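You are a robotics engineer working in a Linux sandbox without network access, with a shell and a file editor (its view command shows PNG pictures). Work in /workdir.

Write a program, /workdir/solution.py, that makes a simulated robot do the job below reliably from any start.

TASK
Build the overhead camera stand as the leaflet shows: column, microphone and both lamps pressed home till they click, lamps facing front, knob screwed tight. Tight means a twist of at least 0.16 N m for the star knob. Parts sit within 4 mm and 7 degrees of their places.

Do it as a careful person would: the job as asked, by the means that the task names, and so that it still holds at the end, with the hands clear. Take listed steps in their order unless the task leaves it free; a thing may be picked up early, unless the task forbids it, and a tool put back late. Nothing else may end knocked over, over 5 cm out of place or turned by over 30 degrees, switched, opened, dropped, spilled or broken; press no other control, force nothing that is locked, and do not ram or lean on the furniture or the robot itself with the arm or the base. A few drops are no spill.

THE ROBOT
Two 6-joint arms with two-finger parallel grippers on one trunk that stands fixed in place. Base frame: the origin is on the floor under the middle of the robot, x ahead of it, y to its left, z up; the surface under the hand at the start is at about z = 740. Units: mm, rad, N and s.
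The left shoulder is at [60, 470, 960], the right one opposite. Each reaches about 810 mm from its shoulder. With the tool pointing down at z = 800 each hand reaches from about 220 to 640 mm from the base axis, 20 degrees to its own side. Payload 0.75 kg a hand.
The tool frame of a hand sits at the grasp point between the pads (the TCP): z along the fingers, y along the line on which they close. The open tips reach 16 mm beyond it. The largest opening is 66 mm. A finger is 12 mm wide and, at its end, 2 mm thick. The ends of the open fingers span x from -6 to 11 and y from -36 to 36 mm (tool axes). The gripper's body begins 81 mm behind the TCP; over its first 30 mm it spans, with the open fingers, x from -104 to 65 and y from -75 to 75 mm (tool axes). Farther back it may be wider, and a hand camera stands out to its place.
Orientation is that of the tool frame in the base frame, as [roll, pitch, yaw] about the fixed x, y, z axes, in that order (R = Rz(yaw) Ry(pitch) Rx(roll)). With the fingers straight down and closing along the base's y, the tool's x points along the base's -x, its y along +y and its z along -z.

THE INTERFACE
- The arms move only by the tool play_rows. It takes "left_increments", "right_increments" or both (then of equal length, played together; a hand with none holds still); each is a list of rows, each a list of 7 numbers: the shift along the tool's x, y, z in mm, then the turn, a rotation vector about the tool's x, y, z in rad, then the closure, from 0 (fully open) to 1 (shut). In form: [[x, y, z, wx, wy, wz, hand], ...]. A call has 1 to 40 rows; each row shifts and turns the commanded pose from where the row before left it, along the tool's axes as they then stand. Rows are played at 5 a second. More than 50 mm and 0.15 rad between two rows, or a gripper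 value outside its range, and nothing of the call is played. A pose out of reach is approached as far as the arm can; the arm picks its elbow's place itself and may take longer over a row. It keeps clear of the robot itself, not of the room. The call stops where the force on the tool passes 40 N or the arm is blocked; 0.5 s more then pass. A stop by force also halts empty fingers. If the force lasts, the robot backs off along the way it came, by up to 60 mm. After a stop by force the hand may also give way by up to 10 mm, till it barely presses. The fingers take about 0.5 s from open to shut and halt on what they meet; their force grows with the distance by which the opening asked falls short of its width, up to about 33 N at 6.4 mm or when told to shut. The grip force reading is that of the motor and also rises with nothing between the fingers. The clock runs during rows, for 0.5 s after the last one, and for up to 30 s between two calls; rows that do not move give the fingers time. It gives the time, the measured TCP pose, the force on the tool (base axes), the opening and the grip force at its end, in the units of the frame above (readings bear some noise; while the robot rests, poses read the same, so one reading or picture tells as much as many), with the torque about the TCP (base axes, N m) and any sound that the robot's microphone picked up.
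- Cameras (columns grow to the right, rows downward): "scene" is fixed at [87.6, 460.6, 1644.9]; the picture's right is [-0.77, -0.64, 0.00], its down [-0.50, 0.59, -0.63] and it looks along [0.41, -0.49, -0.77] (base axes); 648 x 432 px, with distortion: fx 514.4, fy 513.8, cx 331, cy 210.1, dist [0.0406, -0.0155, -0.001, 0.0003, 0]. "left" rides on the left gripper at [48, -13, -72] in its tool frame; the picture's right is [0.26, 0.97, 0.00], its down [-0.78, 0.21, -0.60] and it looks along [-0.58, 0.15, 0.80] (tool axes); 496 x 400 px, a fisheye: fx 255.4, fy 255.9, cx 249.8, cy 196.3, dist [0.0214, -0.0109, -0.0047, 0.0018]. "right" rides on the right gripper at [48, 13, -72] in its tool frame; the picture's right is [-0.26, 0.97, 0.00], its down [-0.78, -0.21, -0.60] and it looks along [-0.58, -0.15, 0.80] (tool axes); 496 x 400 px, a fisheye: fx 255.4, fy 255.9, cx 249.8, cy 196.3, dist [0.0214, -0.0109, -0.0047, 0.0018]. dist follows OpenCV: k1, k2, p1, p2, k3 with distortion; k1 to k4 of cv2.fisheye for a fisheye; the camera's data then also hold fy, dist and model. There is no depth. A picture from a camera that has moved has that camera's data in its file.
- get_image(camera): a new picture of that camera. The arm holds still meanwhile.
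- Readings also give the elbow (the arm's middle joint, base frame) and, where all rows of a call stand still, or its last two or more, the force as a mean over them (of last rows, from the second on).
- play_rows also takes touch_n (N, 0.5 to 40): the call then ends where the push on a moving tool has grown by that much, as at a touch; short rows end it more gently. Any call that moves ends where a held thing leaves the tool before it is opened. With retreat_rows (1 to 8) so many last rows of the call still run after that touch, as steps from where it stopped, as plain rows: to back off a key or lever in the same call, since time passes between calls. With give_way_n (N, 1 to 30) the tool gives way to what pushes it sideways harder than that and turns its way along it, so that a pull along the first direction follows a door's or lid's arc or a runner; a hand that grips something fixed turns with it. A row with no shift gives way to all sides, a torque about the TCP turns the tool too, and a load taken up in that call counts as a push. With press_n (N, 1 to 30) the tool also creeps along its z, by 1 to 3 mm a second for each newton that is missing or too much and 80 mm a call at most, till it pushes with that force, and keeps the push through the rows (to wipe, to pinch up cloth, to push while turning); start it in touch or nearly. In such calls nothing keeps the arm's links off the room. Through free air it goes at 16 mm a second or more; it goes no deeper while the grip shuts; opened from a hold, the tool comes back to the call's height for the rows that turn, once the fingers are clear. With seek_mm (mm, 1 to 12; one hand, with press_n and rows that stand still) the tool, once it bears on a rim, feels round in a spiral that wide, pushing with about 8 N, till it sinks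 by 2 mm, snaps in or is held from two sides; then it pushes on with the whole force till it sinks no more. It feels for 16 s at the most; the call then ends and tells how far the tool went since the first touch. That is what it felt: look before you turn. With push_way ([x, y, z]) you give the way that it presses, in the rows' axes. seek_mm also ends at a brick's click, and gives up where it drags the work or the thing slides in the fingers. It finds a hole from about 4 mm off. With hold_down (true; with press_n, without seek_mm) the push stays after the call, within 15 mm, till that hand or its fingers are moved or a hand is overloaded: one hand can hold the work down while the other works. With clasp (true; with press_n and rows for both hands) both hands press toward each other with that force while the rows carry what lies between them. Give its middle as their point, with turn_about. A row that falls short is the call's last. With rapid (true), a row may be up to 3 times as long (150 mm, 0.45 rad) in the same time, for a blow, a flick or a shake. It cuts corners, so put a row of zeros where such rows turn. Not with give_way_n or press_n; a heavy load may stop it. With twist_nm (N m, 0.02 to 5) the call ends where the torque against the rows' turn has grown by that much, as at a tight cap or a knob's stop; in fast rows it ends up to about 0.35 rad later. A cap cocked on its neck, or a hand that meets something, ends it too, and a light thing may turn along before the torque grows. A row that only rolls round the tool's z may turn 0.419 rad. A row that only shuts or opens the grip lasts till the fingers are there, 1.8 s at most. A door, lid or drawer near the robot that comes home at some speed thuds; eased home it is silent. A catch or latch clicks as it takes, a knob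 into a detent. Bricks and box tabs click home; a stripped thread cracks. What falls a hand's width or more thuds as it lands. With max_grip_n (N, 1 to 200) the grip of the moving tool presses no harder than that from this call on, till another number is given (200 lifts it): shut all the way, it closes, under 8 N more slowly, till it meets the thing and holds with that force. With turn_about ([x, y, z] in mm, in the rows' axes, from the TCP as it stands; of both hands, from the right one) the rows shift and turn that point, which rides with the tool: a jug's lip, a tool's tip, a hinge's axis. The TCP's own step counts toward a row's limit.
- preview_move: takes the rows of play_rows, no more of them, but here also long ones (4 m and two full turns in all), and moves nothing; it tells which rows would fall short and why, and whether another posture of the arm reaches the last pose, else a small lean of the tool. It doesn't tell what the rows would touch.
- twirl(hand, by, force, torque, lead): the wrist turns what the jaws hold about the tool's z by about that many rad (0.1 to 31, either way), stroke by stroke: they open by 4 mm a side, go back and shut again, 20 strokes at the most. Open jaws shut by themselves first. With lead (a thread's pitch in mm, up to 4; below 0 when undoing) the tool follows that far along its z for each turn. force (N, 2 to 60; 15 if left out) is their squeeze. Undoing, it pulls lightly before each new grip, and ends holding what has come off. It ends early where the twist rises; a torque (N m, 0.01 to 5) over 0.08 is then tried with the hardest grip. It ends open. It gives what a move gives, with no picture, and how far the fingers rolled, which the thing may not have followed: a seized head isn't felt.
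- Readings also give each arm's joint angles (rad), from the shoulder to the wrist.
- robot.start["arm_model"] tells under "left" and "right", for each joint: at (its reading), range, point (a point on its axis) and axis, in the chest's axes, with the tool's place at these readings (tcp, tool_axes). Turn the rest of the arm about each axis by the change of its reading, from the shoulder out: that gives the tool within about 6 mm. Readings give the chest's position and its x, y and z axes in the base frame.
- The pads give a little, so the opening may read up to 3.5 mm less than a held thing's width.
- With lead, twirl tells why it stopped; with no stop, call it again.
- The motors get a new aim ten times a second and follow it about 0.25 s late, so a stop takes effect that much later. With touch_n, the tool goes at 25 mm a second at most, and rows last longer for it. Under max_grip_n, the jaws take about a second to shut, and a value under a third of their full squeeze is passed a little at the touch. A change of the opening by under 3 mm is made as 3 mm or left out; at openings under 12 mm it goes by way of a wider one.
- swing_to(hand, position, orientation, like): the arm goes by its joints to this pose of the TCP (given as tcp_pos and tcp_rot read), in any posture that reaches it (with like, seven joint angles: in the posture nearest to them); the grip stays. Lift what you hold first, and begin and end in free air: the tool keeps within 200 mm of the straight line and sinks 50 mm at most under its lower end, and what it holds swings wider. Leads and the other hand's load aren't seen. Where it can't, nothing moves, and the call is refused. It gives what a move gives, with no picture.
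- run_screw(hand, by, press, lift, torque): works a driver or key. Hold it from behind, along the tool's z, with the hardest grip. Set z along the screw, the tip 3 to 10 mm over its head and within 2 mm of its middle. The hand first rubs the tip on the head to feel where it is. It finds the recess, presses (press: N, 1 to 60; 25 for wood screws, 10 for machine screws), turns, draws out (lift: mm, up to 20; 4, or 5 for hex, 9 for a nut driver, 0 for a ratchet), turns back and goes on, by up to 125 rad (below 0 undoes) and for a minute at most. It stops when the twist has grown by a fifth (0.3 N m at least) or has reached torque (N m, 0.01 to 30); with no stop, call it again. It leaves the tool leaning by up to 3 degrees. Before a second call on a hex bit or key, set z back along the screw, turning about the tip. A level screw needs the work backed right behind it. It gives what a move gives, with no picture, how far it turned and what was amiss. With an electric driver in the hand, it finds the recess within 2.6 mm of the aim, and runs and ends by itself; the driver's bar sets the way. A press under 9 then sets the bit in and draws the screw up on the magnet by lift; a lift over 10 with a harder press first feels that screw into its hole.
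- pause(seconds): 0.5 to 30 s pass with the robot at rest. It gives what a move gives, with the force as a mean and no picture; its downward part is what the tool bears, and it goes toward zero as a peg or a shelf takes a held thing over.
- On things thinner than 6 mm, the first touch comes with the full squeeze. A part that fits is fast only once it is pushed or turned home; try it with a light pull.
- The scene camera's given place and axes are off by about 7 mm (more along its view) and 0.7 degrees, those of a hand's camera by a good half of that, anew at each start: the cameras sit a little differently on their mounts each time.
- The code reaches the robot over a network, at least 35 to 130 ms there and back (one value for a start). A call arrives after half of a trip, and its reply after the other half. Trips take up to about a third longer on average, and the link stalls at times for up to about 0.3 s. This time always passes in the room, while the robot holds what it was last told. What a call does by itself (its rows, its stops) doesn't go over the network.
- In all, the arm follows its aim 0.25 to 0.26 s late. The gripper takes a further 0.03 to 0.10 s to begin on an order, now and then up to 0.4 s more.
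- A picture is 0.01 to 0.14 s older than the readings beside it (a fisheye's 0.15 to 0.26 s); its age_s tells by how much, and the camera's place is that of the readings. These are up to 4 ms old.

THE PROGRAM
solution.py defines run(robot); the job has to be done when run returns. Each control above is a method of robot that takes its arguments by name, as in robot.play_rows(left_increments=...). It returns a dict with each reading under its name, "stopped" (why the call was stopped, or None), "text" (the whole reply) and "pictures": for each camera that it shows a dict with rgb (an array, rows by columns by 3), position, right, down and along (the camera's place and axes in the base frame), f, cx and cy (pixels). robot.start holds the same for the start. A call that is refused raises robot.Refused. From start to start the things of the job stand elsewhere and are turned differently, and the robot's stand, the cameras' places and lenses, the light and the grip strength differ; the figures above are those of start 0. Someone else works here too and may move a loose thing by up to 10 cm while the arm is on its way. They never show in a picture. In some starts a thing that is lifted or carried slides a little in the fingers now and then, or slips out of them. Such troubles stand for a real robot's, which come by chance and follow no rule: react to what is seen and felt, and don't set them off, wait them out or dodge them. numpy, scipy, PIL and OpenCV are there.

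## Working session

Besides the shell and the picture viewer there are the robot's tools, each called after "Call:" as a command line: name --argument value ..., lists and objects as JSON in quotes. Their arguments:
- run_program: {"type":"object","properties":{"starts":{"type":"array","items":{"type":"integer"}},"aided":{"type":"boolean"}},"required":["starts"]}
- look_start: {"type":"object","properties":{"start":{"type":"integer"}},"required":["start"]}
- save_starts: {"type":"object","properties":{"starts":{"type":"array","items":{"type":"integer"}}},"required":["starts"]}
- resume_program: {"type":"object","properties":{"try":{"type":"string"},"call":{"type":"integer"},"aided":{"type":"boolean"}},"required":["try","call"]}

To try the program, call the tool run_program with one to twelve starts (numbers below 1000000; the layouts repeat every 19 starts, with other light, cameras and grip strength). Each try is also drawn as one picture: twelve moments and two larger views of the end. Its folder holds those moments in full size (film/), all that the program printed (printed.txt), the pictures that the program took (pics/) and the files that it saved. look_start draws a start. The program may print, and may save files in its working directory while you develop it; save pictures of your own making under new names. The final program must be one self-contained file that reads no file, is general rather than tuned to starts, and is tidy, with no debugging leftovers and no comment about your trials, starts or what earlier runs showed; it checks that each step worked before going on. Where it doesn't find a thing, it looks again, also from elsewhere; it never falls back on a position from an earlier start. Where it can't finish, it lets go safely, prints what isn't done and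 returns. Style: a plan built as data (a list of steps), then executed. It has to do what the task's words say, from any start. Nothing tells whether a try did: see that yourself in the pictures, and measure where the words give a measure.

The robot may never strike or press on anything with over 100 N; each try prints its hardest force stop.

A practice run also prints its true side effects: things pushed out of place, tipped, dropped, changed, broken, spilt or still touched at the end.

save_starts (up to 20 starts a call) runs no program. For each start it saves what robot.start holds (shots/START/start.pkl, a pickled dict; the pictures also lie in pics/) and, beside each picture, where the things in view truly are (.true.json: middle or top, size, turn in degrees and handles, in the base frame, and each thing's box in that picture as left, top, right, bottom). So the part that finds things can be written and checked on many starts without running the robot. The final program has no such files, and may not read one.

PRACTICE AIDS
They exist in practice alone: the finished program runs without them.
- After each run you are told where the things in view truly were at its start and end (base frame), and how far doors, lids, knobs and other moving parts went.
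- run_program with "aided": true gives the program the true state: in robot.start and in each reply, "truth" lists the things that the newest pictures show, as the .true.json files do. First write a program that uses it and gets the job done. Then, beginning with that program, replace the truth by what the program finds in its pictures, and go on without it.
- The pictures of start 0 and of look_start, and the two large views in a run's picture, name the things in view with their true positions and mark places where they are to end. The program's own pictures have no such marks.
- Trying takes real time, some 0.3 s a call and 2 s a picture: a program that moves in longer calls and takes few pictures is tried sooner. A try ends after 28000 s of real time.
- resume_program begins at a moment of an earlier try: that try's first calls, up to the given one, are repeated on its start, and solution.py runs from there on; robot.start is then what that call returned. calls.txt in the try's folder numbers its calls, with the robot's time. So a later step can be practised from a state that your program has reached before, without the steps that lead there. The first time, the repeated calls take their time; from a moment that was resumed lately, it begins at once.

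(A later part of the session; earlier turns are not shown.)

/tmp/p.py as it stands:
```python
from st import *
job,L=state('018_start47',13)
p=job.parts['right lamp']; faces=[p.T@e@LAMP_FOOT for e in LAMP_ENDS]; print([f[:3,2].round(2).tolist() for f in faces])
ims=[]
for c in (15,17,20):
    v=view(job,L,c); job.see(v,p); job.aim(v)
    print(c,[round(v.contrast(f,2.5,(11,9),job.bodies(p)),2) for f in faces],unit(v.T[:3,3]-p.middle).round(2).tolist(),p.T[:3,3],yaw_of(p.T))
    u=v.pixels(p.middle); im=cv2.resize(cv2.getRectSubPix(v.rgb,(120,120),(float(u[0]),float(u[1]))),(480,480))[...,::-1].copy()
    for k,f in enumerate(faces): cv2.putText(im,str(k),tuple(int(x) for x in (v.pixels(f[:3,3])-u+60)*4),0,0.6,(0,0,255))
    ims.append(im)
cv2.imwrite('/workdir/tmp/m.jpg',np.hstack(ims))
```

```bash
cd /workdir; ls; ls vers | tail; cat dev.sh build.sh; diff <(cat solution.py) vers/final_040.py | head -5; wc -l src/*.py
```

```text
__pycache__
build.sh
dev.sh
exp
mont.py
nt.sh
pics
runs
shots
solution.py
src
start0
tmp
vers
025.py
026.py
027.py
028.py
029.py
030.py
035.py
043.py
final_031.py
final_040.py
#!/bin/bash
cd /workdir; ./build.sh solution.py a_geom b_shape c_arm d_view e_parts f_world g_plan h_job i_job x_dev "$@"; mkdir -p vers; cp solution.py vers/$(printf %03d $((10#$(ls runs | tail -1 | cut -c1-3)+1))).py
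#!/bin/bash
# build.sh OUT parts...
out=$1; shift; cd /workdir; for p in "$@"; do cat src/$p.py; done > $out; python3 -m py_compile $out && wc -l $out
   109 src/a_geom.py
   221 src/b_shape.py
   222 src/c_arm.py
   340 src/d_view.py
    31 src/e1.py
    23 src/e2.py
   183 src/e_parts.py
   351 src/f_world.py
   258 src/g_plan.py
   365 src/h_job.py
   468 src/i_job.py
   195 src/x_dev.py
    43 src/y_drops.py
    24 src/y_short.py
    12 src/y_state.py
    35 src/z_exp.py
  2880 total
```

```bash
cd /workdir; cat src/y_short.py; echo ------; cat src/x_dev.py
```

```text
PLAN[1:] = []
REPAIR[:] = []


class Enough(BaseException):
    pass


def enough(job, *a):
    if ROBOT.n > 70:
        raise Enough


hook(Bench, 'look', before=enough)
dev_run = run


def run(robot):
    try:
        dev_run(robot)
    except Enough:
        print('cut short')
------


# ---------------------------------------------------------------- development only
import pickle, time, traceback, os, sys
np.set_printoptions(precision=1, suppress=True, linewidth=200)
ROBOT, JOB, DRAW = None, None, True


class Logged:
    def __init__(self, robot):
        self.robot, self.start, self.Refused, self.n, self.last = robot, robot.start, robot.Refused, 0, robot.start
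        self.f = open('log.pk', 'wb')
        pickle.dump(('start', None, robot.start), self.f)

    def __getattr__(self, name):
        if name.startswith('__'):

        def call(**k):
            o = getattr(self.robot, name)(**k)
            self.n += 1
            self.last = dict(self.last, **o)
            pickle.dump((name, k, o), self.f)
            self.f.flush()
            extra = [l[:230] for l in o['text'].split('\n') if not l.startswith(('clock', 'left', 'right_', 'right j', 'chest', 'taken', 'truth', 'stops so'))]
            if extra:
                note('   <', name, *extra)
            return o
        return call


def note(*a):
    head = f"[{ROBOT.n} {ROBOT.last.get('clock', 0):.0f}s]" if ROBOT else ''
    with open('notes.txt', 'a') as f:
        print(head, *[np.round(b, 2) if isinstance(b, (float, np.floating)) else b for b in a], file=f)


def six(T):
    return f'{T[:3, 3]} t{tilt_of(T):.1f} y{yaw_of(T):.1f}'


def overlay(v, bodies, zoom=1.5):
    im = (255 * (v.rgb[..., ::-1] / 255.) ** .7).astype(np.uint8)
    im = cv2.resize(im, None, fx=zoom, fy=zoom, interpolation=cv2.INTER_CUBIC)
    for i, (s, T) in enumerate(bodies):
        for u in v.marks(s, T, v.in_line(s, T, bodies[:i] + bodies[i + 1:]), 6).uv:
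            cv2.circle(im, tuple(np.rint((u + .5) * zoom * 4 - 2).astype(int)), 2, (0, 255, 0), -1, cv2.LINE_AA, 2)
    return cv2.rotate(im, cv2.ROTATE_180)


def hook(cls, name, before=None, after=None):
    old = getattr(cls, name)

    def new(self, *a, **k):
        if before:
            before(self, *a, **k)
        r = old(self, *a, **k)
        if after:
            after(self, r, *a, **k)
        return r
    setattr(cls, name, new)


def dump_state(job, start):
    def ref(x):
        if isinstance(x, Arm): return ('@arm', x.side)
        if isinstance(x, Thing): return ('@thing', x.name)
        if type(x) is list: return [ref(y) for y in x]
        return x
    skip = ('robot', 'shape', 'slot', 'things', 'arms', 'parts', 'boards', 'base')
    plain = lambda o: {k: ref(v) for k, v in vars(o).items() if k not in skip}
    start = {k: v for k, v in start.items() if k not in ('text', 'truth')}
    start['text'] = ''
    start['pictures'] = {k: dict(v, rgb=np.zeros((8, 8, 3), np.uint8)) for k, v in start['pictures'].items()}
    return dict(start=start, job=plain(job), arms=[plain(a) for a in job.arms], things=[plain(t) for t in job.things])


def load_state(robot):
    import base64, zlib
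    st = pickle.loads(zlib.decompress(base64.b64decode(STATE)))
    job = Job(SimpleNamespace(start=st['start']))
    def deref(x):
        if type(x) is tuple and x and isinstance(x[0], str) and x[0] == '@arm': return next(a for a in job.arms if a.side == x[1])
        if type(x) is tuple and x and isinstance(x[0], str) and x[0] == '@thing': return next(t for t in job.things if t.name == x[1])
        if type(x) is list: return [deref(y) for y in x]
        return x
    for o, d in [(job, st['job']), *zip(job.arms, st['arms']), *zip(job.things, st['things'])]:
        vars(o).update({k: deref(v) for k, v in d.items()})
    for o in [job, *job.arms]:
        o.robot = robot
    robot.first = st['start']
    return job


TRUE = {'base': 'camera stand base', 'battery': 'battery pack', 'boom': 'camera boom', 'camera': 'small camera', 'column': 'square column', 'lamp': 'little lamp', 'knob': 'star knob'}
CUR = [None]


def truth_of(t):
    return min([x for x in ROBOT.last.get('truth') or [] if x['name'] == TRUE.get(t.kind, t.kind)], key=lambda x: norm(x['centre'] - t.middle), default=None)


def after_look(job, v, arm, *w):
    out = [f'stand {v.stand:.2f}' + ' BELIED' * bool(v.belied)] if v.stand else ['BELIED'] if v.belied else []
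    for t in dict.fromkeys([*w, *[arm.load] * bool(arm.load)]):
        f = v.fits.get(t)
        s = f'{t.name} ' + (f'{f.edges:.2f}*{f.agree:.2f} s{f.surprise:.0f}' if f else 'NONE')
        if t.name == CUR[0] and t.name in SEATS:
            c = job.parts[SEATS[t.name].carrier]
            rel = inv(SEATS[t.name].on(c)) @ t.T
            if norm(rel[:2, 3]) < 25:
                s += f' miss{rel[:3, 3]} t{tilt_of(rel):.1f} y{wrap(yaw_of(rel), 360 / (HABITS[t.kind][0] or 360)):.1f}'
                a, b = truth_of(t), truth_of(c)
                if a and b:
                    s += f" ERR{(t.middle - c.middle - np.array(a['centre']) + b['centre']) @ c.T[:3, :3]} tt{a['tilt']}/{b['tilt']}"
            if t is arm.load:
                s += f' h{carry(t.local, t.pivot)}'
        out.append(s)
    note('look', arm.side[0], '; '.join(out))
    if DRAW:
        cv2.imwrite(f'v{ROBOT.n:04d}.jpg', overlay(v, job.bodies()), [1, 88])


def show_move(job, m, part, *a, **k):
    P, S = m.lying @ m.hold.tool, getattr(m, 'seat', m.lying) @ m.hold.tool
    note('took', part.name, m.arm.side, f'cost {m.cost:.1f} w{m.hold.width} c{m.hold.centre} open{m.opening} lean {180 - tilt_of(P):.0f}/{180 - tilt_of(S):.0f} read w{m.arm.width}', six(m.lying))


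def after_follow(arm, r, path, free=True, **k):
    if not free or not r:
        T, f = arm.chain(path[-1])[0], sys._getframe(2)
        while f.f_code.co_name in ('glide', 'new'):
            f = f.f_back
        if f.f_code.co_name != 'shift' or not r:
            fit = FIT[0] if FIT[0] and FIT[0].part is arm.load else None
            note('  ', f.f_code.co_name, 'short', gap(T, arm.T)[:3], 'F', np.array(ROBOT.last.get(arm.side + '_mean force', ROBOT.last[arm.side + '_wrist_force'])), *(['miss', fit.miss] if fit else []))


def after_roll(arm, r, *a, **k):
    if k:
        knob = truth_of(JOB.parts['knob'])
        note('   roll', r, k['twist_nm'], f'q6 {arm.q[5]:.2f} w{arm.width}', arm.T[:3, 3], 'Tz', ROBOT.last[arm.side + '_ft_torque'][2], knob and (knob['centre'][2], knob['yaw']))


def before_attempt(job, action, *a):
    global JOB
    JOB = job
    name = action.__name__
    note('==', name, *[getattr(p, 'name', '') for p in a if isinstance(p, Thing)], f'cpu {time.process_time():.0f}')
    if name.startswith('do_'):
        CUR[0] = a[0].name
        job.step = name[3:], a[0].name
        pickle.dump(dump_state(job, ROBOT.first), open(f'state{ROBOT.n:04d}.pk', 'wb'))


def loud(job, action, *a):
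    before_attempt(job, action, *a)
    try:
        action(*a)
    except Exception as trouble:
        note('TROUBLE', trouble, '' if isinstance(trouble, Trouble) else traceback.format_exc())
        print('Trouble:', CUR[0], str(trouble)[:60])
        return False
    return True


FIT = [None]
Job.attempt = loud
hook(Bench, 'look', after=after_look)
hook(Bench, 'take', after=show_move)
hook(Arm, 'follow', after=after_follow)
hook(Arm, 'roll', after=after_roll)
hook(Fitting, 'run', before=lambda f, t: FIT.__setitem__(0, f))
hook(Belief, 'choose', after=lambda j, r, t, *a, **k: note('  choose', t.name, float(r), (six(t.T) if t.root is not j.base or t is j.base else f'at{SEATS[t.name].miss(t.parent, t)} t{tilt_of(t.local):.1f} y{yaw_of(t.local):.1f}') if r else ''))
hook(Bench, 'search', before=lambda j, p, *a: note('SEARCH', p.name))
hook(Bench, 'survey', after=lambda j, r: note('offsets', *[a.offset * 1000 for a in j.arms], *[gap(a.mount, a.bracket)[:3] for a in j.arms], 'leaflet', j.leaflet))
hook(Job, 'do_site', after=lambda j, r, b: note('base at', six(j.base.T), j.stand_cost(j.base.T[None])))
plain_run = run


def run(robot):
    global ROBOT
    ROBOT = Logged(robot)
    ROBOT.first = robot.start
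    try:
        if 'STATE' in globals():
            job = load_state(ROBOT)
            print('undone', job.execute((PLAN + REPAIR)[PLAN.index(job.step):][:STEPS]))
            job.clear_off()
        else:
            plain_run(ROBOT)
        note('END')
    except Exception as e:
        note(traceback.format_exc())
        print('CRASH', CUR[0], repr(e)[:150])
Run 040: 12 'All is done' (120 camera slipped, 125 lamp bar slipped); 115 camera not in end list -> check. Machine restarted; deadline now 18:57
TEMP: solution.py is a do-nothing probe for resume 040_start115@494; restore from vers/final_040.py
restored solution.py = vers/final_040.py
041 (resume 115@494, aided probe): camera seated (304,-45,893) => run 040 = 12/12. Run 042 = same FINAL build unaided 127..138
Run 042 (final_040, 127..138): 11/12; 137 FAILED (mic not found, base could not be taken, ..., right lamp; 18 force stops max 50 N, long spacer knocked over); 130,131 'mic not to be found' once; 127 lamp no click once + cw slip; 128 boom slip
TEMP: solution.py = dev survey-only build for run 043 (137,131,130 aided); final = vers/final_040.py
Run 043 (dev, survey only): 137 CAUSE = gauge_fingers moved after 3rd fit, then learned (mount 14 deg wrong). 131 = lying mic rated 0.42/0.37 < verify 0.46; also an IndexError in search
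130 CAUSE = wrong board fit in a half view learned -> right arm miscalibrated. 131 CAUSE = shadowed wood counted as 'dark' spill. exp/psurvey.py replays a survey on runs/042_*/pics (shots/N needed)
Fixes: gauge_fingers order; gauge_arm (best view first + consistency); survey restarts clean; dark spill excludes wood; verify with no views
```

```bash
cd /workdir; ./dev.sh y_short; cat src/g_plan.py | sed -n 1,20p >/dev/null; cat src/h_job.py
```

```text
2736 solution.py
# ---------------------------------------------------------------- looking and handling
# How a part may have moved in the fingers since the last look: by how far it slid down, and the doubt of that.
SLIDES = [(0, np.r_[0.4, 0.1, 0.4, 0.003, 0.01, 0.003]),
          *[(depth, np.r_[3, 0.2, 3, 0.005, 0.1, 0.005]) for depth in (0, 6, 12, 18)],
          (0, np.r_[9, 0.4, 9, 0.02, 0.4, 0.02])]
SHIFTS = spread(0.25, 0.05, 0.03, 0.15), spread(4, 0.3, 0.3, 3)


class Bench(Planner):
    """Both arms at work: looking, taking, setting down."""

    def __init__(self, robot):
        arms = [Arm(robot, side) for side in ('left', 'right')]
        self.boards = {arm.side: Thing(arm.side + ' board', 'board') for arm in arms}
        self.parts = {'base': Thing('base'), **{name: Thing(name, nest[0]) for name, nest in NESTS.items()}}
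        super().__init__(arms, [*self.boards.values(), *self.parts.values()])
        self.base, self.busy = self.parts['base'], list(arms)

    def travel(self, arm, goal):
        """Go to a pose by a clear way, with the other arm out of the way."""
        for other in self.busy:
            if other is not arm:
                self.park(other)
        self.busy = [arm]
        self.go(arm, goal)

    def go(self, arm, goal):
        arm.resync()
        distance, angle = apart(goal, arm.T)
        if not (arm.glide(goal) if distance < 20 and angle < 8 else arm.follow(self.way(arm, goal), rest=3)):
            raise Trouble(f'the {arm.side} arm was stopped')
        if apart(goal, arm.T)[0] > 35:
            arm.lose_aim()
            raise Trouble(f'the {arm.side} arm has not arrived')

    def park(self, arm):
        self.go(arm, pose((330, 500 * arm.outward, ABOVE_ALL), facing(0)))

    def snap(self, arm):
        view = arm.picture()
        mask_fingers(view)
        arm.cast = view.sort_colours(arm.cast)
        self.doubt(arm, np.full(6, 0.0012))
        return view

    def look(self, arm, *watched):
        return self.study(self.snap(arm), *watched)

    def study(self, view, *watched):
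        """Learn from all that is known in a picture. Its fits then tell what was seen."""
        arm, view.fits = view.arm, {}
        near = [t for t in self.things if t.known and not isinstance(t.parent, Arm) and
                (t in watched or norm(t.middle - view.T[:3, 3]) < 260 + 1.2 * t.shape.size)]
        loose = sorted((t for t in near if t.root is not self.base), key=lambda t: -t.shape.size)
        for thing in loose:
            if thing not in watched:
                self.see(view, thing, least=0.45, share=0.55)
        self.track_stand(view, [t for t in near if t not in loose], watched)
        for thing in watched:
            if thing in loose:
                self.track(view, [thing], [partial(self.doubt, thing, sigma) for sigma in SHIFTS])
        if arm.load:
            self.track(view, [arm.load], [partial(self.slide, arm, *slide) for slide in SLIDES], 0.76)
        return view

    def slide(self, arm, depth, sigma):
        part = arm.load
        part.local = shifted(part.local, -depth * arm.T[2, :3] * [1, 0, 1])
        self.doubt(part, sigma, part.pivot)

    def track(self, view, things, doubts, enough=0.72):
        """Fit things, with more and more doubt of their poses until they fit well. Gives how well they do."""
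        before, best = self.snapshot(), (-1.0, None, {})
        for doubt in doubts:
            doubt()
            fits = {t: fit for t in things for fit in [self.see(view, t)] if fit}
            counts = np.array([fit.count for fit in fits.values()])
            edges = counts @ [fit.edges * fit.good for fit in fits.values()] / max(counts.sum(), 1)
            if edges > best[0] + 0.05:
                best = edges, self.snapshot() if edges else before, fits
            self.restore(before)
            if not fits or best[0] > enough:
                break
        self.restore(best[1])
        self.aim(view)
        view.fits.update({t: fit for t, fit in best[2].items() if fit.good})
        return best[0]

    def track_stand(self, view, parts, watched):
        """Follow the stand by those of its parts that show best; a picture that belies it is marked."""
        def steady():
            self.doubt(self.base, SHIFTS[0])
            for part in parts:
                if part.seated:
                    self.doubt(part, part.play / 10)

        def shaken(sigma):
            base = self.base.T
            self.put(self.base, flat(*base[:2, 3], TABLE, yaw_of(base)), sigma)
            for part in parts:
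                if part.seated:
                    self.put(part, part.parent.T @ part.home, part.play, part.parent)
            self.doubt_waists(sigma[0])

        self.aim(view)
        counts = {t: view.marks(t.shape, t.T, view.in_line(t.shape, t.T, self.bodies(t))).weight.sum() for t in parts}
        shown = sorted((t for t in parts if counts[t] > 25), key=lambda t: -counts[t] * (1 + (t is self.base)))
        shown = [t for i, t in enumerate(shown) if i < 4 or t in watched]
        view.stand = self.track(view, shown, [steady, partial(shaken, SHIFTS[1])])
        plain = sum(counts[t] for t in shown) > 150
        if plain and view.stand < 0.4:
            view.stand = max(view.stand, self.track(view, shown, [partial(shaken, spread(12, 0.3, 0.3, 6))]))
        view.belied = plain and view.stand < 0.25

    def look_at(self, point, distance, *watched, arms=None, **whence):
        arms = arms or [arm for arm in self.arms if not arm.load]
        arm, T = self.viewpoint(np.array(point, float), distance, arms, **whence)
        if arm is None:
            return []
        self.travel(arm, T)
        if not arm.load:
            arm.grip(WIDEST)
        return [self.look(arm, *watched)]

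    def approach(self, arm, goal, *watched):
        """Go to a pose that depends on the stand's, and make sure that the stand is where it is thought to be."""
        views = []
        for _ in range(4):
            self.travel(arm, goal())
            self.widen(arm)
            view = self.look(arm, *watched)
            if view.stand > 0.55 or views and views[-1].stand > 0.55 and not view.belied:
                return
            views += self.look_at(self.base.middle + 50 * EZ, 260, arms=[arm], unlike=[v.T for v in views])
            if not views or views[-1].stand < 0.4:
                self.search(self.base)
        raise Trouble('the stand is not where it is looked for')

    def gauge_fingers(self, arm):
        """Learn how the camera sits on the hand, from the outline of the fingers."""
        for enough in (0.9, 0.85, 0.8, 0.7, 0.6):
            view = arm.picture()
            shape, cover = fingers_shape(arm.width, arm.mount), self.cover(view, arm)
            fit = max((view.align(shape, arm.T, cover, seed=seed) for seed in range(5)), key=lambda f: f.edges)
            if fit.edges > enough:
                return self.learn(view, arm, fit)
            self.go(arm, nudged(arm.T, np.r_[15, 0, 0, 0, 0, 0.25]))
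        raise Trouble(f'the {arm.side} fingers are not to be seen')

    def find_board(self, arm):
        """Find an arm's board by its wood or, in a picture that is too bright for that, by its edges."""
        board = self.boards[arm.side]
        for x, y in ((450, 270), (420, 380), (440, 160), (560, 300), (330, 280)):
            spot = np.array([x, y * arm.outward, TABLE])
            self.travel(arm, self.viewpoint(spot, 350, [arm])[1])
            if arm.cast is None:
                self.gauge_fingers(arm)
            view = self.snap(arm)
            before, rest = self.snapshot(), view.unburnt()
            if self.find(board, [view.silhouette()], spot[:2], 200) and self.board_fit(board, view) > 0.7:
                return view
            self.restore(before)
            if rest.free.mean() < 0.85 * view.free.mean():
                poses = scattered(np.repeat([flat(*spot, -90)], 30000, 0), np.zeros(3), spread(90, 0, 0, 6), self.rng)
                guesses = self.sift(board, [rest], poses, spread(5, 0, 0, 1.5), 10)
                if self.choose(board, [rest], guesses, 0.3) and self.board_fit(board, rest) > 0.82:
                    return view
                self.restore(before)
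        raise Trouble(f'the {board.name} is not to be seen')

    def board_fit(self, board, view):
        """Take a board that has been found to face the robot, and tell how well its edges fit."""
        board.local = board.local @ flat(0, 0, 0, 90 * round((-90 - yaw_of(board.T)) / 90))
        self.doubt(view.arm, np.full(6, 0.006))
        self.doubt(board, spread(3, 0, 0, 1))
        fit = self.see(view, board)
        return fit.edges if fit and fit.good and fit.share > 0.6 else 0.0

    def gauge_arm(self, arm):
        """Picture an arm's board from three more sides, and learn from the clearest fit first. Gives the views."""
        def edges(view):
            fit = self.fit(view.unburnt(), board)
            return fit.edges if fit and fit.share > 0.3 else np.nan

        board, views = self.boards[arm.side], []
        for x, y in ((110, 130), (-120, 130), (-20, -170)):
            T = self.viewpoint(board.T[:3, 3] + [x, y * arm.outward, 0], 330, [arm])[1]
            if T is not None:
                self.travel(arm, T)
                views.append(self.snap(arm))
        unused = list(views)
        while unused:
            self.study(unused.pop(np.nan_to_num([edges(view) for view in unused]).argmax()))
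        if any(edges(view) < 0.55 for view in views):
            raise Trouble(f'the pictures of the {board.name} do not agree')
        return views

    def survey(self):
        """Find the boards, the base and the parts."""
        views = []
        for arm in self.arms[::-1]:
            views.append(self.find_board(arm))
            board = self.boards[arm.side]
            if arm.side == 'right':
                self.corner, self.leaflet = board.T[:2, 3] - [219, 375], board.T[:2, 3] + [135, 320]
            views += self.gauge_arm(arm)
            if not self.base.known:
                self.find(self.base, views[-4:], (500, 0), 250)
        for name, (_, side, nest) in NESTS.items():
            board, part = self.boards[side], self.parts[name]
            part.place = board.T @ pose(nest)
            self.choose(part, views, [part.place], 0.4, board, spread(1.5, 0.7, 0.7, 2))
        for name, (_, side, _) in NESTS.items():
            if not self.parts[name].known:
                self.find(self.parts[name], views, self.boards[side].T[:2, 3], 215)
        for part in self.parts.values():
            if not part.known:
                self.search(part)
        self.bound_leaflet()

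    def search(self, part):
        """Look for a part, first round its last place and then all over the bench."""
        place = np.maximum(part.middle[:2], self.corner + 30)
        spots = sorted(product((320, 460, 600), range(-520, 521, 173)), key=lambda spot: norm(spot - place))
        part.home, views, mistakes = None, [], []
        for spot in [place, place, *spots]:
            views += self.look_at([*spot, TABLE + BOARD], 300, unlike=[view.T for view in views[-1:]])
            for _ in range(3 if len(views) > 1 else 0):
                before = self.snapshot()
                if not self.find(part, views[-4:], spot, 160, mistakes):
                    break
                mistakes.append(part.T)
                if self.verify(part):
                    part.fallen = False
                    return self.bound_leaflet()
                self.restore(before)
        part.elusive = True
        raise Trouble(f'the {part.name} is not to be found')

    def verify(self, part):
        """Whether closer looks bear out a find. They also tell better how the part lies."""
        views, place = [], part.middle
        for _ in range(2):
            views += self.look_at(place, 160 + part.shape.size / 2, unlike=[view.T for view in views])
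        if not views or self.find(part, views, place[:2], 25) < (0.34 if part.elusive or part is self.base else 0.46):
            return False
        return any(fit and fit.edges > 0.56 and fit.share > 0.35 for fit in [self.fit(view, part) for view in views])

    def find_front(self, part):
        """Look at a part from one side after another until its front is known."""
        views = []
        for _ in range(5):
            if part.kind in SIDED and not part.told:
                views += self.look_at(part.middle, 190, part, unlike=[view.T for view in views])

    def find_foot(self, lamp):
        """Look at a lamp's ends in turn for the hole in its foot. Where none shows, it is underneath."""
        faces = [lamp.T @ end @ LAMP_FOOT for end in LAMP_ENDS]
        signs, views = np.array([0.1 * (face[2, 2] < -0.7) for face in faces]), []
        for i in [*range(4)] * 2:
            if signs[i] == 0 and signs.max() < 0.2:
                unlike = [view.T for view in views]
                for view in self.look_at(lamp.middle, 170, lamp, unlike=unlike, side=faces[i][:3, 2]):
                    pits = np.array([view.contrast(face, 2.5, (11, 9), self.bodies(lamp)) for face in faces])
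                    signs, views = signs - np.nan_to_num(pits + 0.3), views + [view]
        down = faces[signs.argmax()][:3, 2]
        lamp.local = lamp.local @ min(LAMP_ENDS, key=lambda end: (lamp.T @ end)[:3, 2] @ down)
        lamp.tumbled = False

    def take(self, part, plan):
        """Grip a part as a plan says, made anew after each look at it. Gives the move that was chosen."""
        if any(arm.load for arm in self.arms):
            raise Trouble('a hand is not free')
        seen = False
        for _ in range(8):
            if not part.known:
                self.search(part)
            if part.tumbled:
                self.find_foot(part)
            self.find_front(part)
            move = plan()
            if move is None:
                self.search(part)
                raise Trouble(f'the {part.name} cannot be gripped')
            arm, T = move.arm, move.lying @ move.hold.tool
            distance, angle = apart(backed(T, STAND_OFF), arm.T)
            if seen and distance < 14 and angle < 12:
                if self.close_on(part, move):
                    return move
                seen = False
            else:
                self.travel(arm, backed(T, STAND_OFF))
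                arm.grip(WIDEST)
                seen = part in self.look(arm, part).fits
            if not seen:
                self.search(part)
        raise Trouble(f'the {part.name} could not be taken')

    def close_on(self, part, move):
        arm, hold = move.arm, move.hold
        part.local = part.local @ inv(part.T) @ move.lying
        arm.grip(move.opening)
        arm.settle(backed(part.T @ hold.tool, 22), 3.0)
        if part not in self.look(arm, part).fits or apart(part.T @ hold.tool, arm.T)[1] > 15:
            arm.shift(backed(arm.T, 25))
            return False
        arm.settle(part.T @ hold.tool, 2.2, PAD, step=7)
        local = inv(arm.T) @ part.T
        arm.grip(0.0)
        if not -5 < arm.width - hold.width < 3:
            arm.grip(move.opening)
            arm.shift(backed(arm.T, STAND_OFF))
            return False
        if part is not self.base:
            centre, across = carry(local, hold.centre), local[:3, :3] @ hold.tool[:3, 1]
            if hold.round:
                across = unit(EY - local[1, 2] * local[:3, 2])
            R = rot(np.cross(across, EY)) @ local[:3, :3]
            part.origin, part.goal, part.pivot = part.T, move.seat, hold.centre
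            part.parent, part.local = arm, pose(centre * [1, 0, 1] - R @ hold.centre, R)
            self.forget(part, np.full(6, 1e-3))
            self.doubt(part, np.r_[1.2, 0.6, 1.2, np.radians([1, 2.5, 1])], part.pivot)
            arm.load, part.home = part, None
        return True

    def let_go(self, arm):
        """Open the fingers, draw back, and open them wide if there is room."""
        part, width = arm.load, arm.width
        arm.bear(0)
        if part:
            self.put(part, part.T, spread(1.5, 2, 1.5, 3))
            arm.load, part.pivot = None, np.zeros(3)
        arm.grip(min(width + 11, WIDEST))
        arm.shift(backed(arm.T, 32))
        self.widen(arm)

    def widen(self, arm):
        for opening in (WIDEST, 50.0, 30.0):
            if not arm.load and opening > arm.opening and self.room(arm, opening, [arm.T], self.bodies()) > 5:
                arm.grip(opening)

    def set_down(self, arm, rest):
        part = arm.load
        self.travel(arm, raised(rest, 20) @ inv(part.local))
        self.look(arm, part)
        arm.glide(raised(rest, -2) @ inv(part.local), step=5, free=False)
        self.let_go(arm)
        self.look(arm, part)

    def recover(self):
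        """After trouble, get both hands empty and into free air."""
        for arm in self.arms:
            part = arm.load
            if part and arm.empty:
                part.place, part.fallen, part.pivot = part.T, True, np.zeros(3)
                part.parent = part.local = arm.load = None
            elif part and self.clearance(carry(part.T, part.shape.skin), self.bodies(part)) < 0:
                self.let_go(arm)
            elif part:
                self.set_down(arm, self.plan_rest(arm))
                part.tumbled = part.kind == 'lamp'
            if not arm.load and self.room(arm, arm.width, [arm.T], self.bodies()) < 12:
                self.let_go(arm)
```

Call:
run_program --starts '[111,130,131,137]' --aided true

```text
start 111: the program ran to its end; ended at 68 s after 26 calls; force stops 0; side effects: none; picture: runs/045_start111/film.png
truly, at the start (base frame, mm): camera stand base middle [493.0, -111.0, 766.0], turned -97.0 degrees; battery pack middle [307.0, -412.0, 777.0], turned -40.0 degrees; short spacer middle [576.0, 102.0, 769.0], turned -91.0 degrees; lamp bar middle [497.0, 173.0, 779.0], turned -91.0 degrees; long spacer middle [577.0, 172.0, 778.0], turned -91.0 degrees; camera boom middle [471.0, -290.0, 781.0], turned -90.0 degrees; counterweight middle [518.0, -377.0, 770.0], turned -122.0 degrees; small camera middle [390.0, -430.0, 766.0], turned -90.0 degrees; square column middle [578.0, 242.0, 824.0], turned -91.0 degrees; little lamp middle [418.0, 219.0, 776.0], turned -91.0 degrees; little lamp middle [417.0, 129.0, 776.0], turned -91.0 degrees; star knob middle [460.0, -370.0, 771.0], turned -90.0 degrees; microphone middle [462.0, -436.0, 768.0], turned 149.0 degrees; column parts board middle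 [492.0, 173.0, 753.0], turned -91.0 degrees; boom parts board middle [465.0, -370.0, 753.0], turned -90.0 degrees
truly, at the end (base frame, mm): camera stand base middle [493.0, -111.0, 766.0], turned -97.0 degrees; battery pack middle [307.0, -412.0, 777.0], turned -40.0 degrees; short spacer middle [576.0, 102.0, 769.0], turned -91.0 degrees; lamp bar middle [497.0, 173.0, 779.0], turned -91.0 degrees; long spacer middle [577.0, 172.0, 778.0], turned -91.0 degrees; camera boom middle [471.0, -290.0, 781.0], turned -90.0 degrees; counterweight middle [518.0, -377.0, 770.0], turned -122.0 degrees; small camera middle [390.0, -430.0, 766.0], turned -90.0 degrees; square column middle [578.0, 242.0, 824.0], turned -91.0 degrees; little lamp middle [418.0, 219.0, 776.0], turned -91.0 degrees; little lamp middle [417.0, 129.0, 776.0], turned -91.0 degrees; star knob middle [460.0, -370.0, 771.0], turned -90.0 degrees; microphone middle [462.0, -436.0, 768.0], turned 149.0 degrees; boom parts board middle [465.0, -370.0, 753.0], turned -90.0 degrees; blue drape middle [664.0, 464.0, 758.0], its own corners [[631.0, 477.0, 741.0], [566.0, 403.0, 759.0], [724.0, 452.0, 741.0], [684.0, 547.0, 741.0]], 28% lying open
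All is done.

start 130: the program ran to its end; ended at 54 s after 24 calls; force stops 0; side effects: none; picture: runs/045_start130/film.png
truly, at the start (base frame, mm): camera stand base middle [493.0, -111.0, 766.0], turned -97.0 degrees; battery pack middle [307.0, -413.0, 777.0], turned -40.0 degrees; short spacer middle [576.0, 102.0, 769.0], turned -91.0 degrees; lamp bar middle [497.0, 173.0, 779.0], turned -91.0 degrees; long spacer middle [577.0, 172.0, 778.0], turned -91.0 degrees; camera boom middle [471.0, -290.0, 781.0], turned -90.0 degrees; counterweight middle [518.0, -377.0, 770.0], turned -122.0 degrees; small camera middle [390.0, -430.0, 766.0], turned -90.0 degrees; square column middle [578.0, 242.0, 824.0], turned -91.0 degrees; little lamp middle [418.0, 219.0, 776.0], turned -91.0 degrees; little lamp middle [417.0, 129.0, 776.0], turned -91.0 degrees; star knob middle [460.0, -370.0, 771.0], turned -90.0 degrees; microphone middle [462.0, -436.0, 768.0], turned 149.0 degrees; boom parts board middle [465.0, -370.0, 753.0], turned -90.0 degrees; column parts board middle [492.0, 173.0, 753.0], turned -91.0 degrees; leaflet middle [760.0, -332.0, 873.0], turned -93.0 degrees
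truly, at the end (base frame, mm): camera stand base middle [493.0, -111.0, 766.0], turned -97.0 degrees; battery pack middle [307.0, -413.0, 777.0], turned -40.0 degrees; short spacer middle [576.0, 102.0, 769.0], turned -91.0 degrees; lamp bar middle [497.0, 173.0, 779.0], turned -91.0 degrees; long spacer middle [577.0, 172.0, 778.0], turned -91.0 degrees; camera boom middle [471.0, -290.0, 781.0], turned -90.0 degrees; counterweight middle [518.0, -377.0, 770.0], turned -122.0 degrees; small camera middle [390.0, -430.0, 766.0], turned -90.0 degrees; square column middle [578.0, 242.0, 824.0], turned -91.0 degrees; little lamp middle [418.0, 219.0, 776.0], turned -91.0 degrees; little lamp middle [417.0, 129.0, 776.0], turned -91.0 degrees; star knob middle [460.0, -370.0, 771.0], turned -90.0 degrees; microphone middle [462.0, -436.0, 768.0], turned 149.0 degrees; boom parts board middle [465.0, -370.0, 753.0], turned -90.0 degrees; blue drape middle [665.0, 463.0, 758.0], its own corners [[631.0, 476.0, 741.0], [566.0, 403.0, 759.0], [724.0, 451.0, 741.0], [685.0, 547.0, 741.0]], 28% lying open
All is done.

start 131: the program ran to its end; ended at 78 s after 33 calls; force stops 0; side effects: none; picture: runs/045_start131/film.png
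truly, at the start (base frame, mm): camera stand base middle [449.0, 20.0, 766.0], turned -81.0 degrees; battery pack middle [500.0, -290.0, 781.0], turned -90.0 degrees; short spacer middle [517.0, 247.0, 769.0], turned -85.0 degrees; lamp bar middle [431.0, 310.0, 779.0], turned -85.0 degrees; long spacer middle [511.0, 317.0, 778.0], turned -85.0 degrees; camera boom middle [421.0, -140.0, 781.0], turned -90.0 degrees; counterweight middle [500.0, -220.0, 770.0], turned -90.0 degrees; small camera middle [340.0, -280.0, 766.0], turned -90.0 degrees; square column middle [504.0, 387.0, 824.0], turned -85.0 degrees; little lamp middle [347.0, 347.0, 776.0], turned -85.0 degrees; little lamp middle [356.0, 258.0, 776.0], turned -85.0 degrees; star knob middle [429.0, -230.0, 771.0], turned 171.0 degrees; microphone middle [401.0, -285.0, 768.0], turned -27.0 degrees; boom parts board middle [415.0, -220.0, 753.0], turned -90.0 degrees; column parts board middle [426.0, 309.0, 753.0], turned -85.0 degrees; leaflet middle [737.0, -194.0, 873.0], turned -73.0 degrees
truly, at the end (base frame, mm): camera stand base middle [449.0, 20.0, 766.0], turned -81.0 degrees; short spacer middle [517.0, 247.0, 769.0], turned -85.0 degrees; lamp bar middle [431.0, 310.0, 779.0], turned -85.0 degrees; long spacer middle [511.0, 317.0, 778.0], turned -85.0 degrees; camera boom middle [421.0, -140.0, 781.0], turned -90.0 degrees; counterweight middle [500.0, -220.0, 770.0], turned -90.0 degrees; small camera middle [340.0, -280.0, 766.0], turned -90.0 degrees; square column middle [504.0, 387.0, 824.0], turned -85.0 degrees; little lamp middle [347.0, 347.0, 776.0], turned -85.0 degrees; little lamp middle [356.0, 258.0, 776.0], turned -85.0 degrees; star knob middle [429.0, -230.0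, 771.0], turned 171.0 degrees; microphone middle [401.0, -285.0, 768.0], turned -27.0 degrees; column parts board middle [426.0, 309.0, 753.0], turned -85.0 degrees; boom parts board middle [415.0, -220.0, 753.0], turned -90.0 degrees; blue drape middle [615.0, 613.0, 758.0], its own corners [[581.0, 626.0, 741.0], [516.0, 553.0, 759.0], [674.0, 601.0, 741.0], [635.0, 697.0, 741.0]], 28% lying open
All is done.

start 137: the program ran to its end; ended at 63 s after 26 calls; force stops 0; side effects: none; picture: runs/045_start137/film.png
truly, at the start (base frame, mm): camera stand base middle [510.0, -80.0, 766.0], turned -83.0 degrees; battery pack middle [550.0, -390.0, 781.0], turned -90.0 degrees; short spacer middle [568.0, 126.0, 769.0], turned -83.0 degrees; lamp bar middle [481.0, 186.0, 779.0], turned -83.0 degrees; long spacer middle [560.0, 196.0, 778.0], turned -83.0 degrees; camera boom middle [471.0, -240.0, 781.0], turned -90.0 degrees; counterweight middle [514.0, -463.0, 760.0], turned 107.0 degrees; small camera middle [390.0, -380.0, 766.0], turned -90.0 degrees; square column middle [552.0, 265.0, 824.0], turned -83.0 degrees; little lamp middle [396.0, 222.0, 776.0], turned -83.0 degrees; little lamp middle [406.0, 132.0, 776.0], turned -83.0 degrees; star knob middle [460.0, -320.0, 771.0], turned -90.0 degrees; microphone middle [450.0, -364.0, 768.0], turned 173.0 degrees; boom parts board middle [465.0, -320.0, 753.0], turned -90.0 degrees; column parts board middle [476.0, 186.0, 753.0], turned -83.0 degrees
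truly, at the end (base frame, mm): camera stand base middle [510.0, -80.0, 766.0], turned -83.0 degrees; battery pack middle [550.0, -390.0, 781.0], turned -90.0 degrees; short spacer middle [568.0, 126.0, 769.0], turned -83.0 degrees; lamp bar middle [481.0, 186.0, 779.0], turned -83.0 degrees; long spacer middle [560.0, 196.0, 778.0], turned -83.0 degrees; camera boom middle [471.0, -240.0, 781.0], turned -90.0 degrees; counterweight middle [514.0, -463.0, 760.0], turned 107.0 degrees; small camera middle [390.0, -380.0, 766.0], turned -90.0 degrees; square column middle [552.0, 265.0, 824.0], turned -83.0 degrees; little lamp middle [396.0, 222.0, 776.0], turned -83.0 degrees; little lamp middle [406.0, 132.0, 776.0], turned -83.0 degrees; star knob middle [460.0, -320.0, 771.0], turned -90.0 degrees; microphone middle [450.0, -364.0, 768.0], turned 173.0 degrees; boom parts board middle [465.0, -320.0, 753.0], turned -90.0 degrees; blue drape middle [665.0, 513.0, 758.0], its own corners [[631.0, 526.0, 741.0], [566.0, 453.0, 759.0], [724.0, 501.0, 741.0], [685.0, 597.0, 741.0]], 28% lying open; column parts board middle [476.0, 186.0, 753.0], turned -83.0 degrees
All is done.
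```

```bash
cd /workdir; cp vers/final_040.py solution.py; for s in 111 130 131 137; do echo "=== $s"; cut -c1-200 runs/045_start$s/notes.txt | grep -v "   <" | head -60; done
```

```text
=== 111
[0 0s] == do_find base cpu 1
[6 10s]   choose right board 0.88 [ 453.9 -373.6  740. ] t0.0 y87.6
[12 23s]   choose base 0.7 [ 489.9 -115.5  740.1] t0.1 y-97.3
[16 32s]   choose left board 0.0 
[16 32s]   choose left board 0.37 [501.7 169.1 740. ] t0.0 y-92.7
[18 38s]   choose left board 0.0 
[18 38s]   choose left board 0.42 [487.7 168.7 740. ] t0.0 y-91.2
[24 52s]   choose boom 0.71 [ 494.9 -292.6  766. ] t0.3 y-90.1
[24 52s]   choose lamp bar 0.0 
[24 52s]   choose camera 0.79 [ 384.7 -432.6  757.5] t0.3 y-90.2
[24 52s]   choose column 0.47 [573.2 240.9 744. ] t0.3 y-92.6
[24 52s]   choose left lamp 0.67 [412.9 217.7 757.8] t0.3 y-91.0
[24 52s]   choose right lamp 0.68 [411.9 127.5 757.9] t0.1 y-90.8
[24 52s]   choose battery 0.0 
[24 52s]   choose knob 0.83 [ 455.3 -373.7  757.5] t0.5 y-89.9
[24 52s]   choose counterweight 0.0 
[24 52s]   choose short spacer 0.0 
[24 52s]   choose long spacer 0.57 [573.4 171.  758.4] t0.4 y-89.2
[24 52s]   choose microphone 0.0 
[24 52s]   choose lamp bar 0.41 [489.7 172.6 766.1] t0.0 y-90.7
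[24 52s]   choose battery 0.82 [ 302.2 -416.2  739.1] t0.3 y139.7
[24 52s]   choose counterweight 0.54 [ 514.3 -382.   755.9] t0.1 y2.6
[24 52s]   choose short spacer 0.36 [572.9  99.9 758.4] t0.6 y-1.7
[24 52s]   choose microphone 0.81 [ 437.4 -427.7  765.8] t84.3 y59.3
[24 52s] offsets [ 10.  -11.1   8.5 -32.1  17.7  -9.6] [ 22.6   0.8   2.3 -77.4  24.7  -9.4] [ 2.7 -1.4 -4. ] [-0.7 -0.5 -4.2] leaflet [597.5 -59.3]
[24 52s] == park cpu 16
[25 67s] == park cpu 17
[26 68s] END
=== 130
[0 0s] == do_find base cpu 1
[6 10s]   choose right board 0.83 [ 456.2 -358.1  740. ] t0.0 y86.8
[12 22s]   choose base 0.62 [ 491.8 -115.9  740.1] t0.0 y-97.5
[16 32s]   choose left board 0.78 [493.2 171.4 740. ] t0.0 y-0.8
[22 44s]   choose boom 0.6 [ 495.1 -291.5  765.6] t0.6 y-90.0
[22 44s]   choose lamp bar 0.7 [493.2 173.1 765.9] t0.3 y-90.8
[22 44s]   choose camera 0.6 [ 385.1 -431.4  757.3] t0.5 y-90.3
[22 44s]   choose column 0.46 [574.1 242.1 744.4] t0.4 y-90.9
[22 44s]   choose left lamp 0.68 [413.2 219.3 757.8] t0.0 y-91.2
[22 44s]   choose right lamp 0.73 [412.5 128.9 757.7] t0.5 y-90.9
[22 44s]   choose battery 0.0 
[22 44s]   choose knob 0.64 [ 455.1 -371.2  757.2] t0.4 y-89.5
[22 44s]   choose counterweight 0.0 
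[22 44s]   choose short spacer 0.56 [572.2 101.8 757.9] t0.4 y-90.2
[22 44s]   choose long spacer 0.53 [572.9 172.1 758.4] t0.5 y-89.9
[22 44s]   choose microphone 0.0 
[22 44s]   choose battery 0.8 [ 301.7 -414.3  737.6] t0.6 y140.3
[22 44s]   choose counterweight 0.34 [ 505.9 -372.8  767.3] t95.0 y-124.6
[22 44s]   choose microphone 0.77 [ 437.9 -426.3  763. ] t82.6 y59.8
[22 44s] offsets [  9.   -4.8   4.7 -24.1  21.7 -12.8] [ 27.3  -3.    6.7 -74.8  19.4 -13.2] [-7.4 -0.9  2.2] [ 4.9 -0.5 -8.2] leaflet [596.4 -40. ]
[22 44s] == park cpu 7
[23 53s] == park cpu 8
[24 54s] END
=== 131
[0 0s] == do_find base cpu 1
[6 8s]   choose right board 0.58 [ 422.7 -227.   740. ] t0.0 y87.3
[12 20s]   choose base 0.55 [448.9  17.4 739.8] t0.0 y-81.7
[16 32s]   choose left board 0.75 [430.8 304.7 740. ] t0.0 y7.4
[22 44s]   choose boom 0.54 [ 449.  -142.   765.5] t0.6 y-90.5
[22 44s]   choose lamp bar 0.72 [431.  307.9 766.1] t0.7 y-84.7
[22 44s]   choose camera 0.72 [ 337.6 -281.4  758.4] t0.2 y-90.7
[22 44s]   choose column 0.49 [504.1 385.  744.5] t0.3 y-84.7
[22 44s]   choose left lamp 0.78 [347.4 345.  757.6] t0.2 y-84.8
[22 44s]   choose right lamp 0.85 [355.7 255.5 757.8] t0.2 y-84.7
[22 44s]   choose battery 0.6 [ 497.3 -292.   743.9] t0.2 y-90.3
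[22 44s]   choose knob 0.0 
[22 44s]   choose counterweight 0.68 [ 497.6 -222.6  758.1] t0.1 y-90.4
[22 44s]   choose short spacer 0.61 [517.4 245.1 758.1] t0.3 y-84.4
[22 44s]   choose long spacer 0.62 [511.  314.7 758.1] t0.3 y-84.1
[22 44s]   choose microphone 0.0 
[22 44s]   choose knob 0.74 [ 427.8 -232.1  756.5] t0.7 y-86.5
[22 44s]   choose microphone 0.0 
[22 44s] SEARCH microphone
[25 54s] look r 
[27 62s] look r 
[27 62s]   choose microphone 0.7 [ 418.5 -297.   766. ] t83.8 y-115.7
[29 68s] look r stand 0.59
[31 72s] look r 
[31 72s]   choose microphone 0.7 [ 418.3 -296.9  765. ] t83.4 y-117.7
[31 72s] offsets [ 14.7  -4.4   1.9 -50.5  -1.1  55.5] [-14.4  -7.4  10.4  24.1   5.7 -32.7] [ 5.   0.9 -0.3] [-2.8  0.2 -0.3] leaflet [554.   93.9]
[31 72s] == park cpu 11
[32 74s] == park cpu 11
[33 78s] END
=== 137
[0 0s] == do_find base cpu 0
[8 12s]   choose right board 0.61 [ 465.7 -316.2  740. ] t0.0 y1.2
[14 26s]   choose base 0.62 [506.2 -75.8 740. ] t0.1 y-82.4
[18 37s]   choose left board 0.65 [471.2 173.3 740. ] t0.0 y5.1
[24 49s]   choose boom 0.66 [ 497.3 -235.1  765.2] t0.4 y-89.5
[24 49s]   choose lamp bar 0.73 [474.7 191.5 765.9] t0.5 y-83.0
[24 49s]   choose camera 0.74 [ 387.6 -376.   758. ] t0.4 y-89.7
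[24 49s]   choose column 0.49 [545.6 270.7 743.9] t0.2 y-83.2
[24 49s]   choose left lamp 0.78 [389.8 226.4 757.7] t0.1 y-83.2
[24 49s]   choose right lamp 0.74 [400.9 137.2 757.7] t0.2 y-82.6
[24 49s]   choose battery 0.67 [ 548.6 -385.2  742.8] t0.0 y-89.2
[24 49s]   choose knob 0.72 [ 458.  -315.9  757.5] t0.4 y-89.5
[24 49s]   choose counterweight 0.0 
[24 49s]   choose short spacer 0.64 [562.8 131.6 758.3] t0.3 y-83.0
[24 49s]   choose long spacer 0.68 [554.6 201.3 757.9] t0.5 y-82.6
[24 49s]   choose microphone 0.0 
[24 49s]   choose counterweight 0.61 [ 515.6 -452.3  747.4] t41.3 y-14.0
[24 49s]   choose microphone 0.77 [ 426.6 -357.9  764. ] t84.9 y83.1
[24 49s] offsets [-13.   -0.4   1.3  58.   39.5 -34.1] [  5.4  -6.7   9.3  13.5 -13.1   4.7] [ 2.5 -0.7 -5. ] [-0.3  3.2  0.3] leaflet [602.8   6.2]
[24 49s] == park cpu 13
[25 61s] == park cpu 13
[26 62s] END
```

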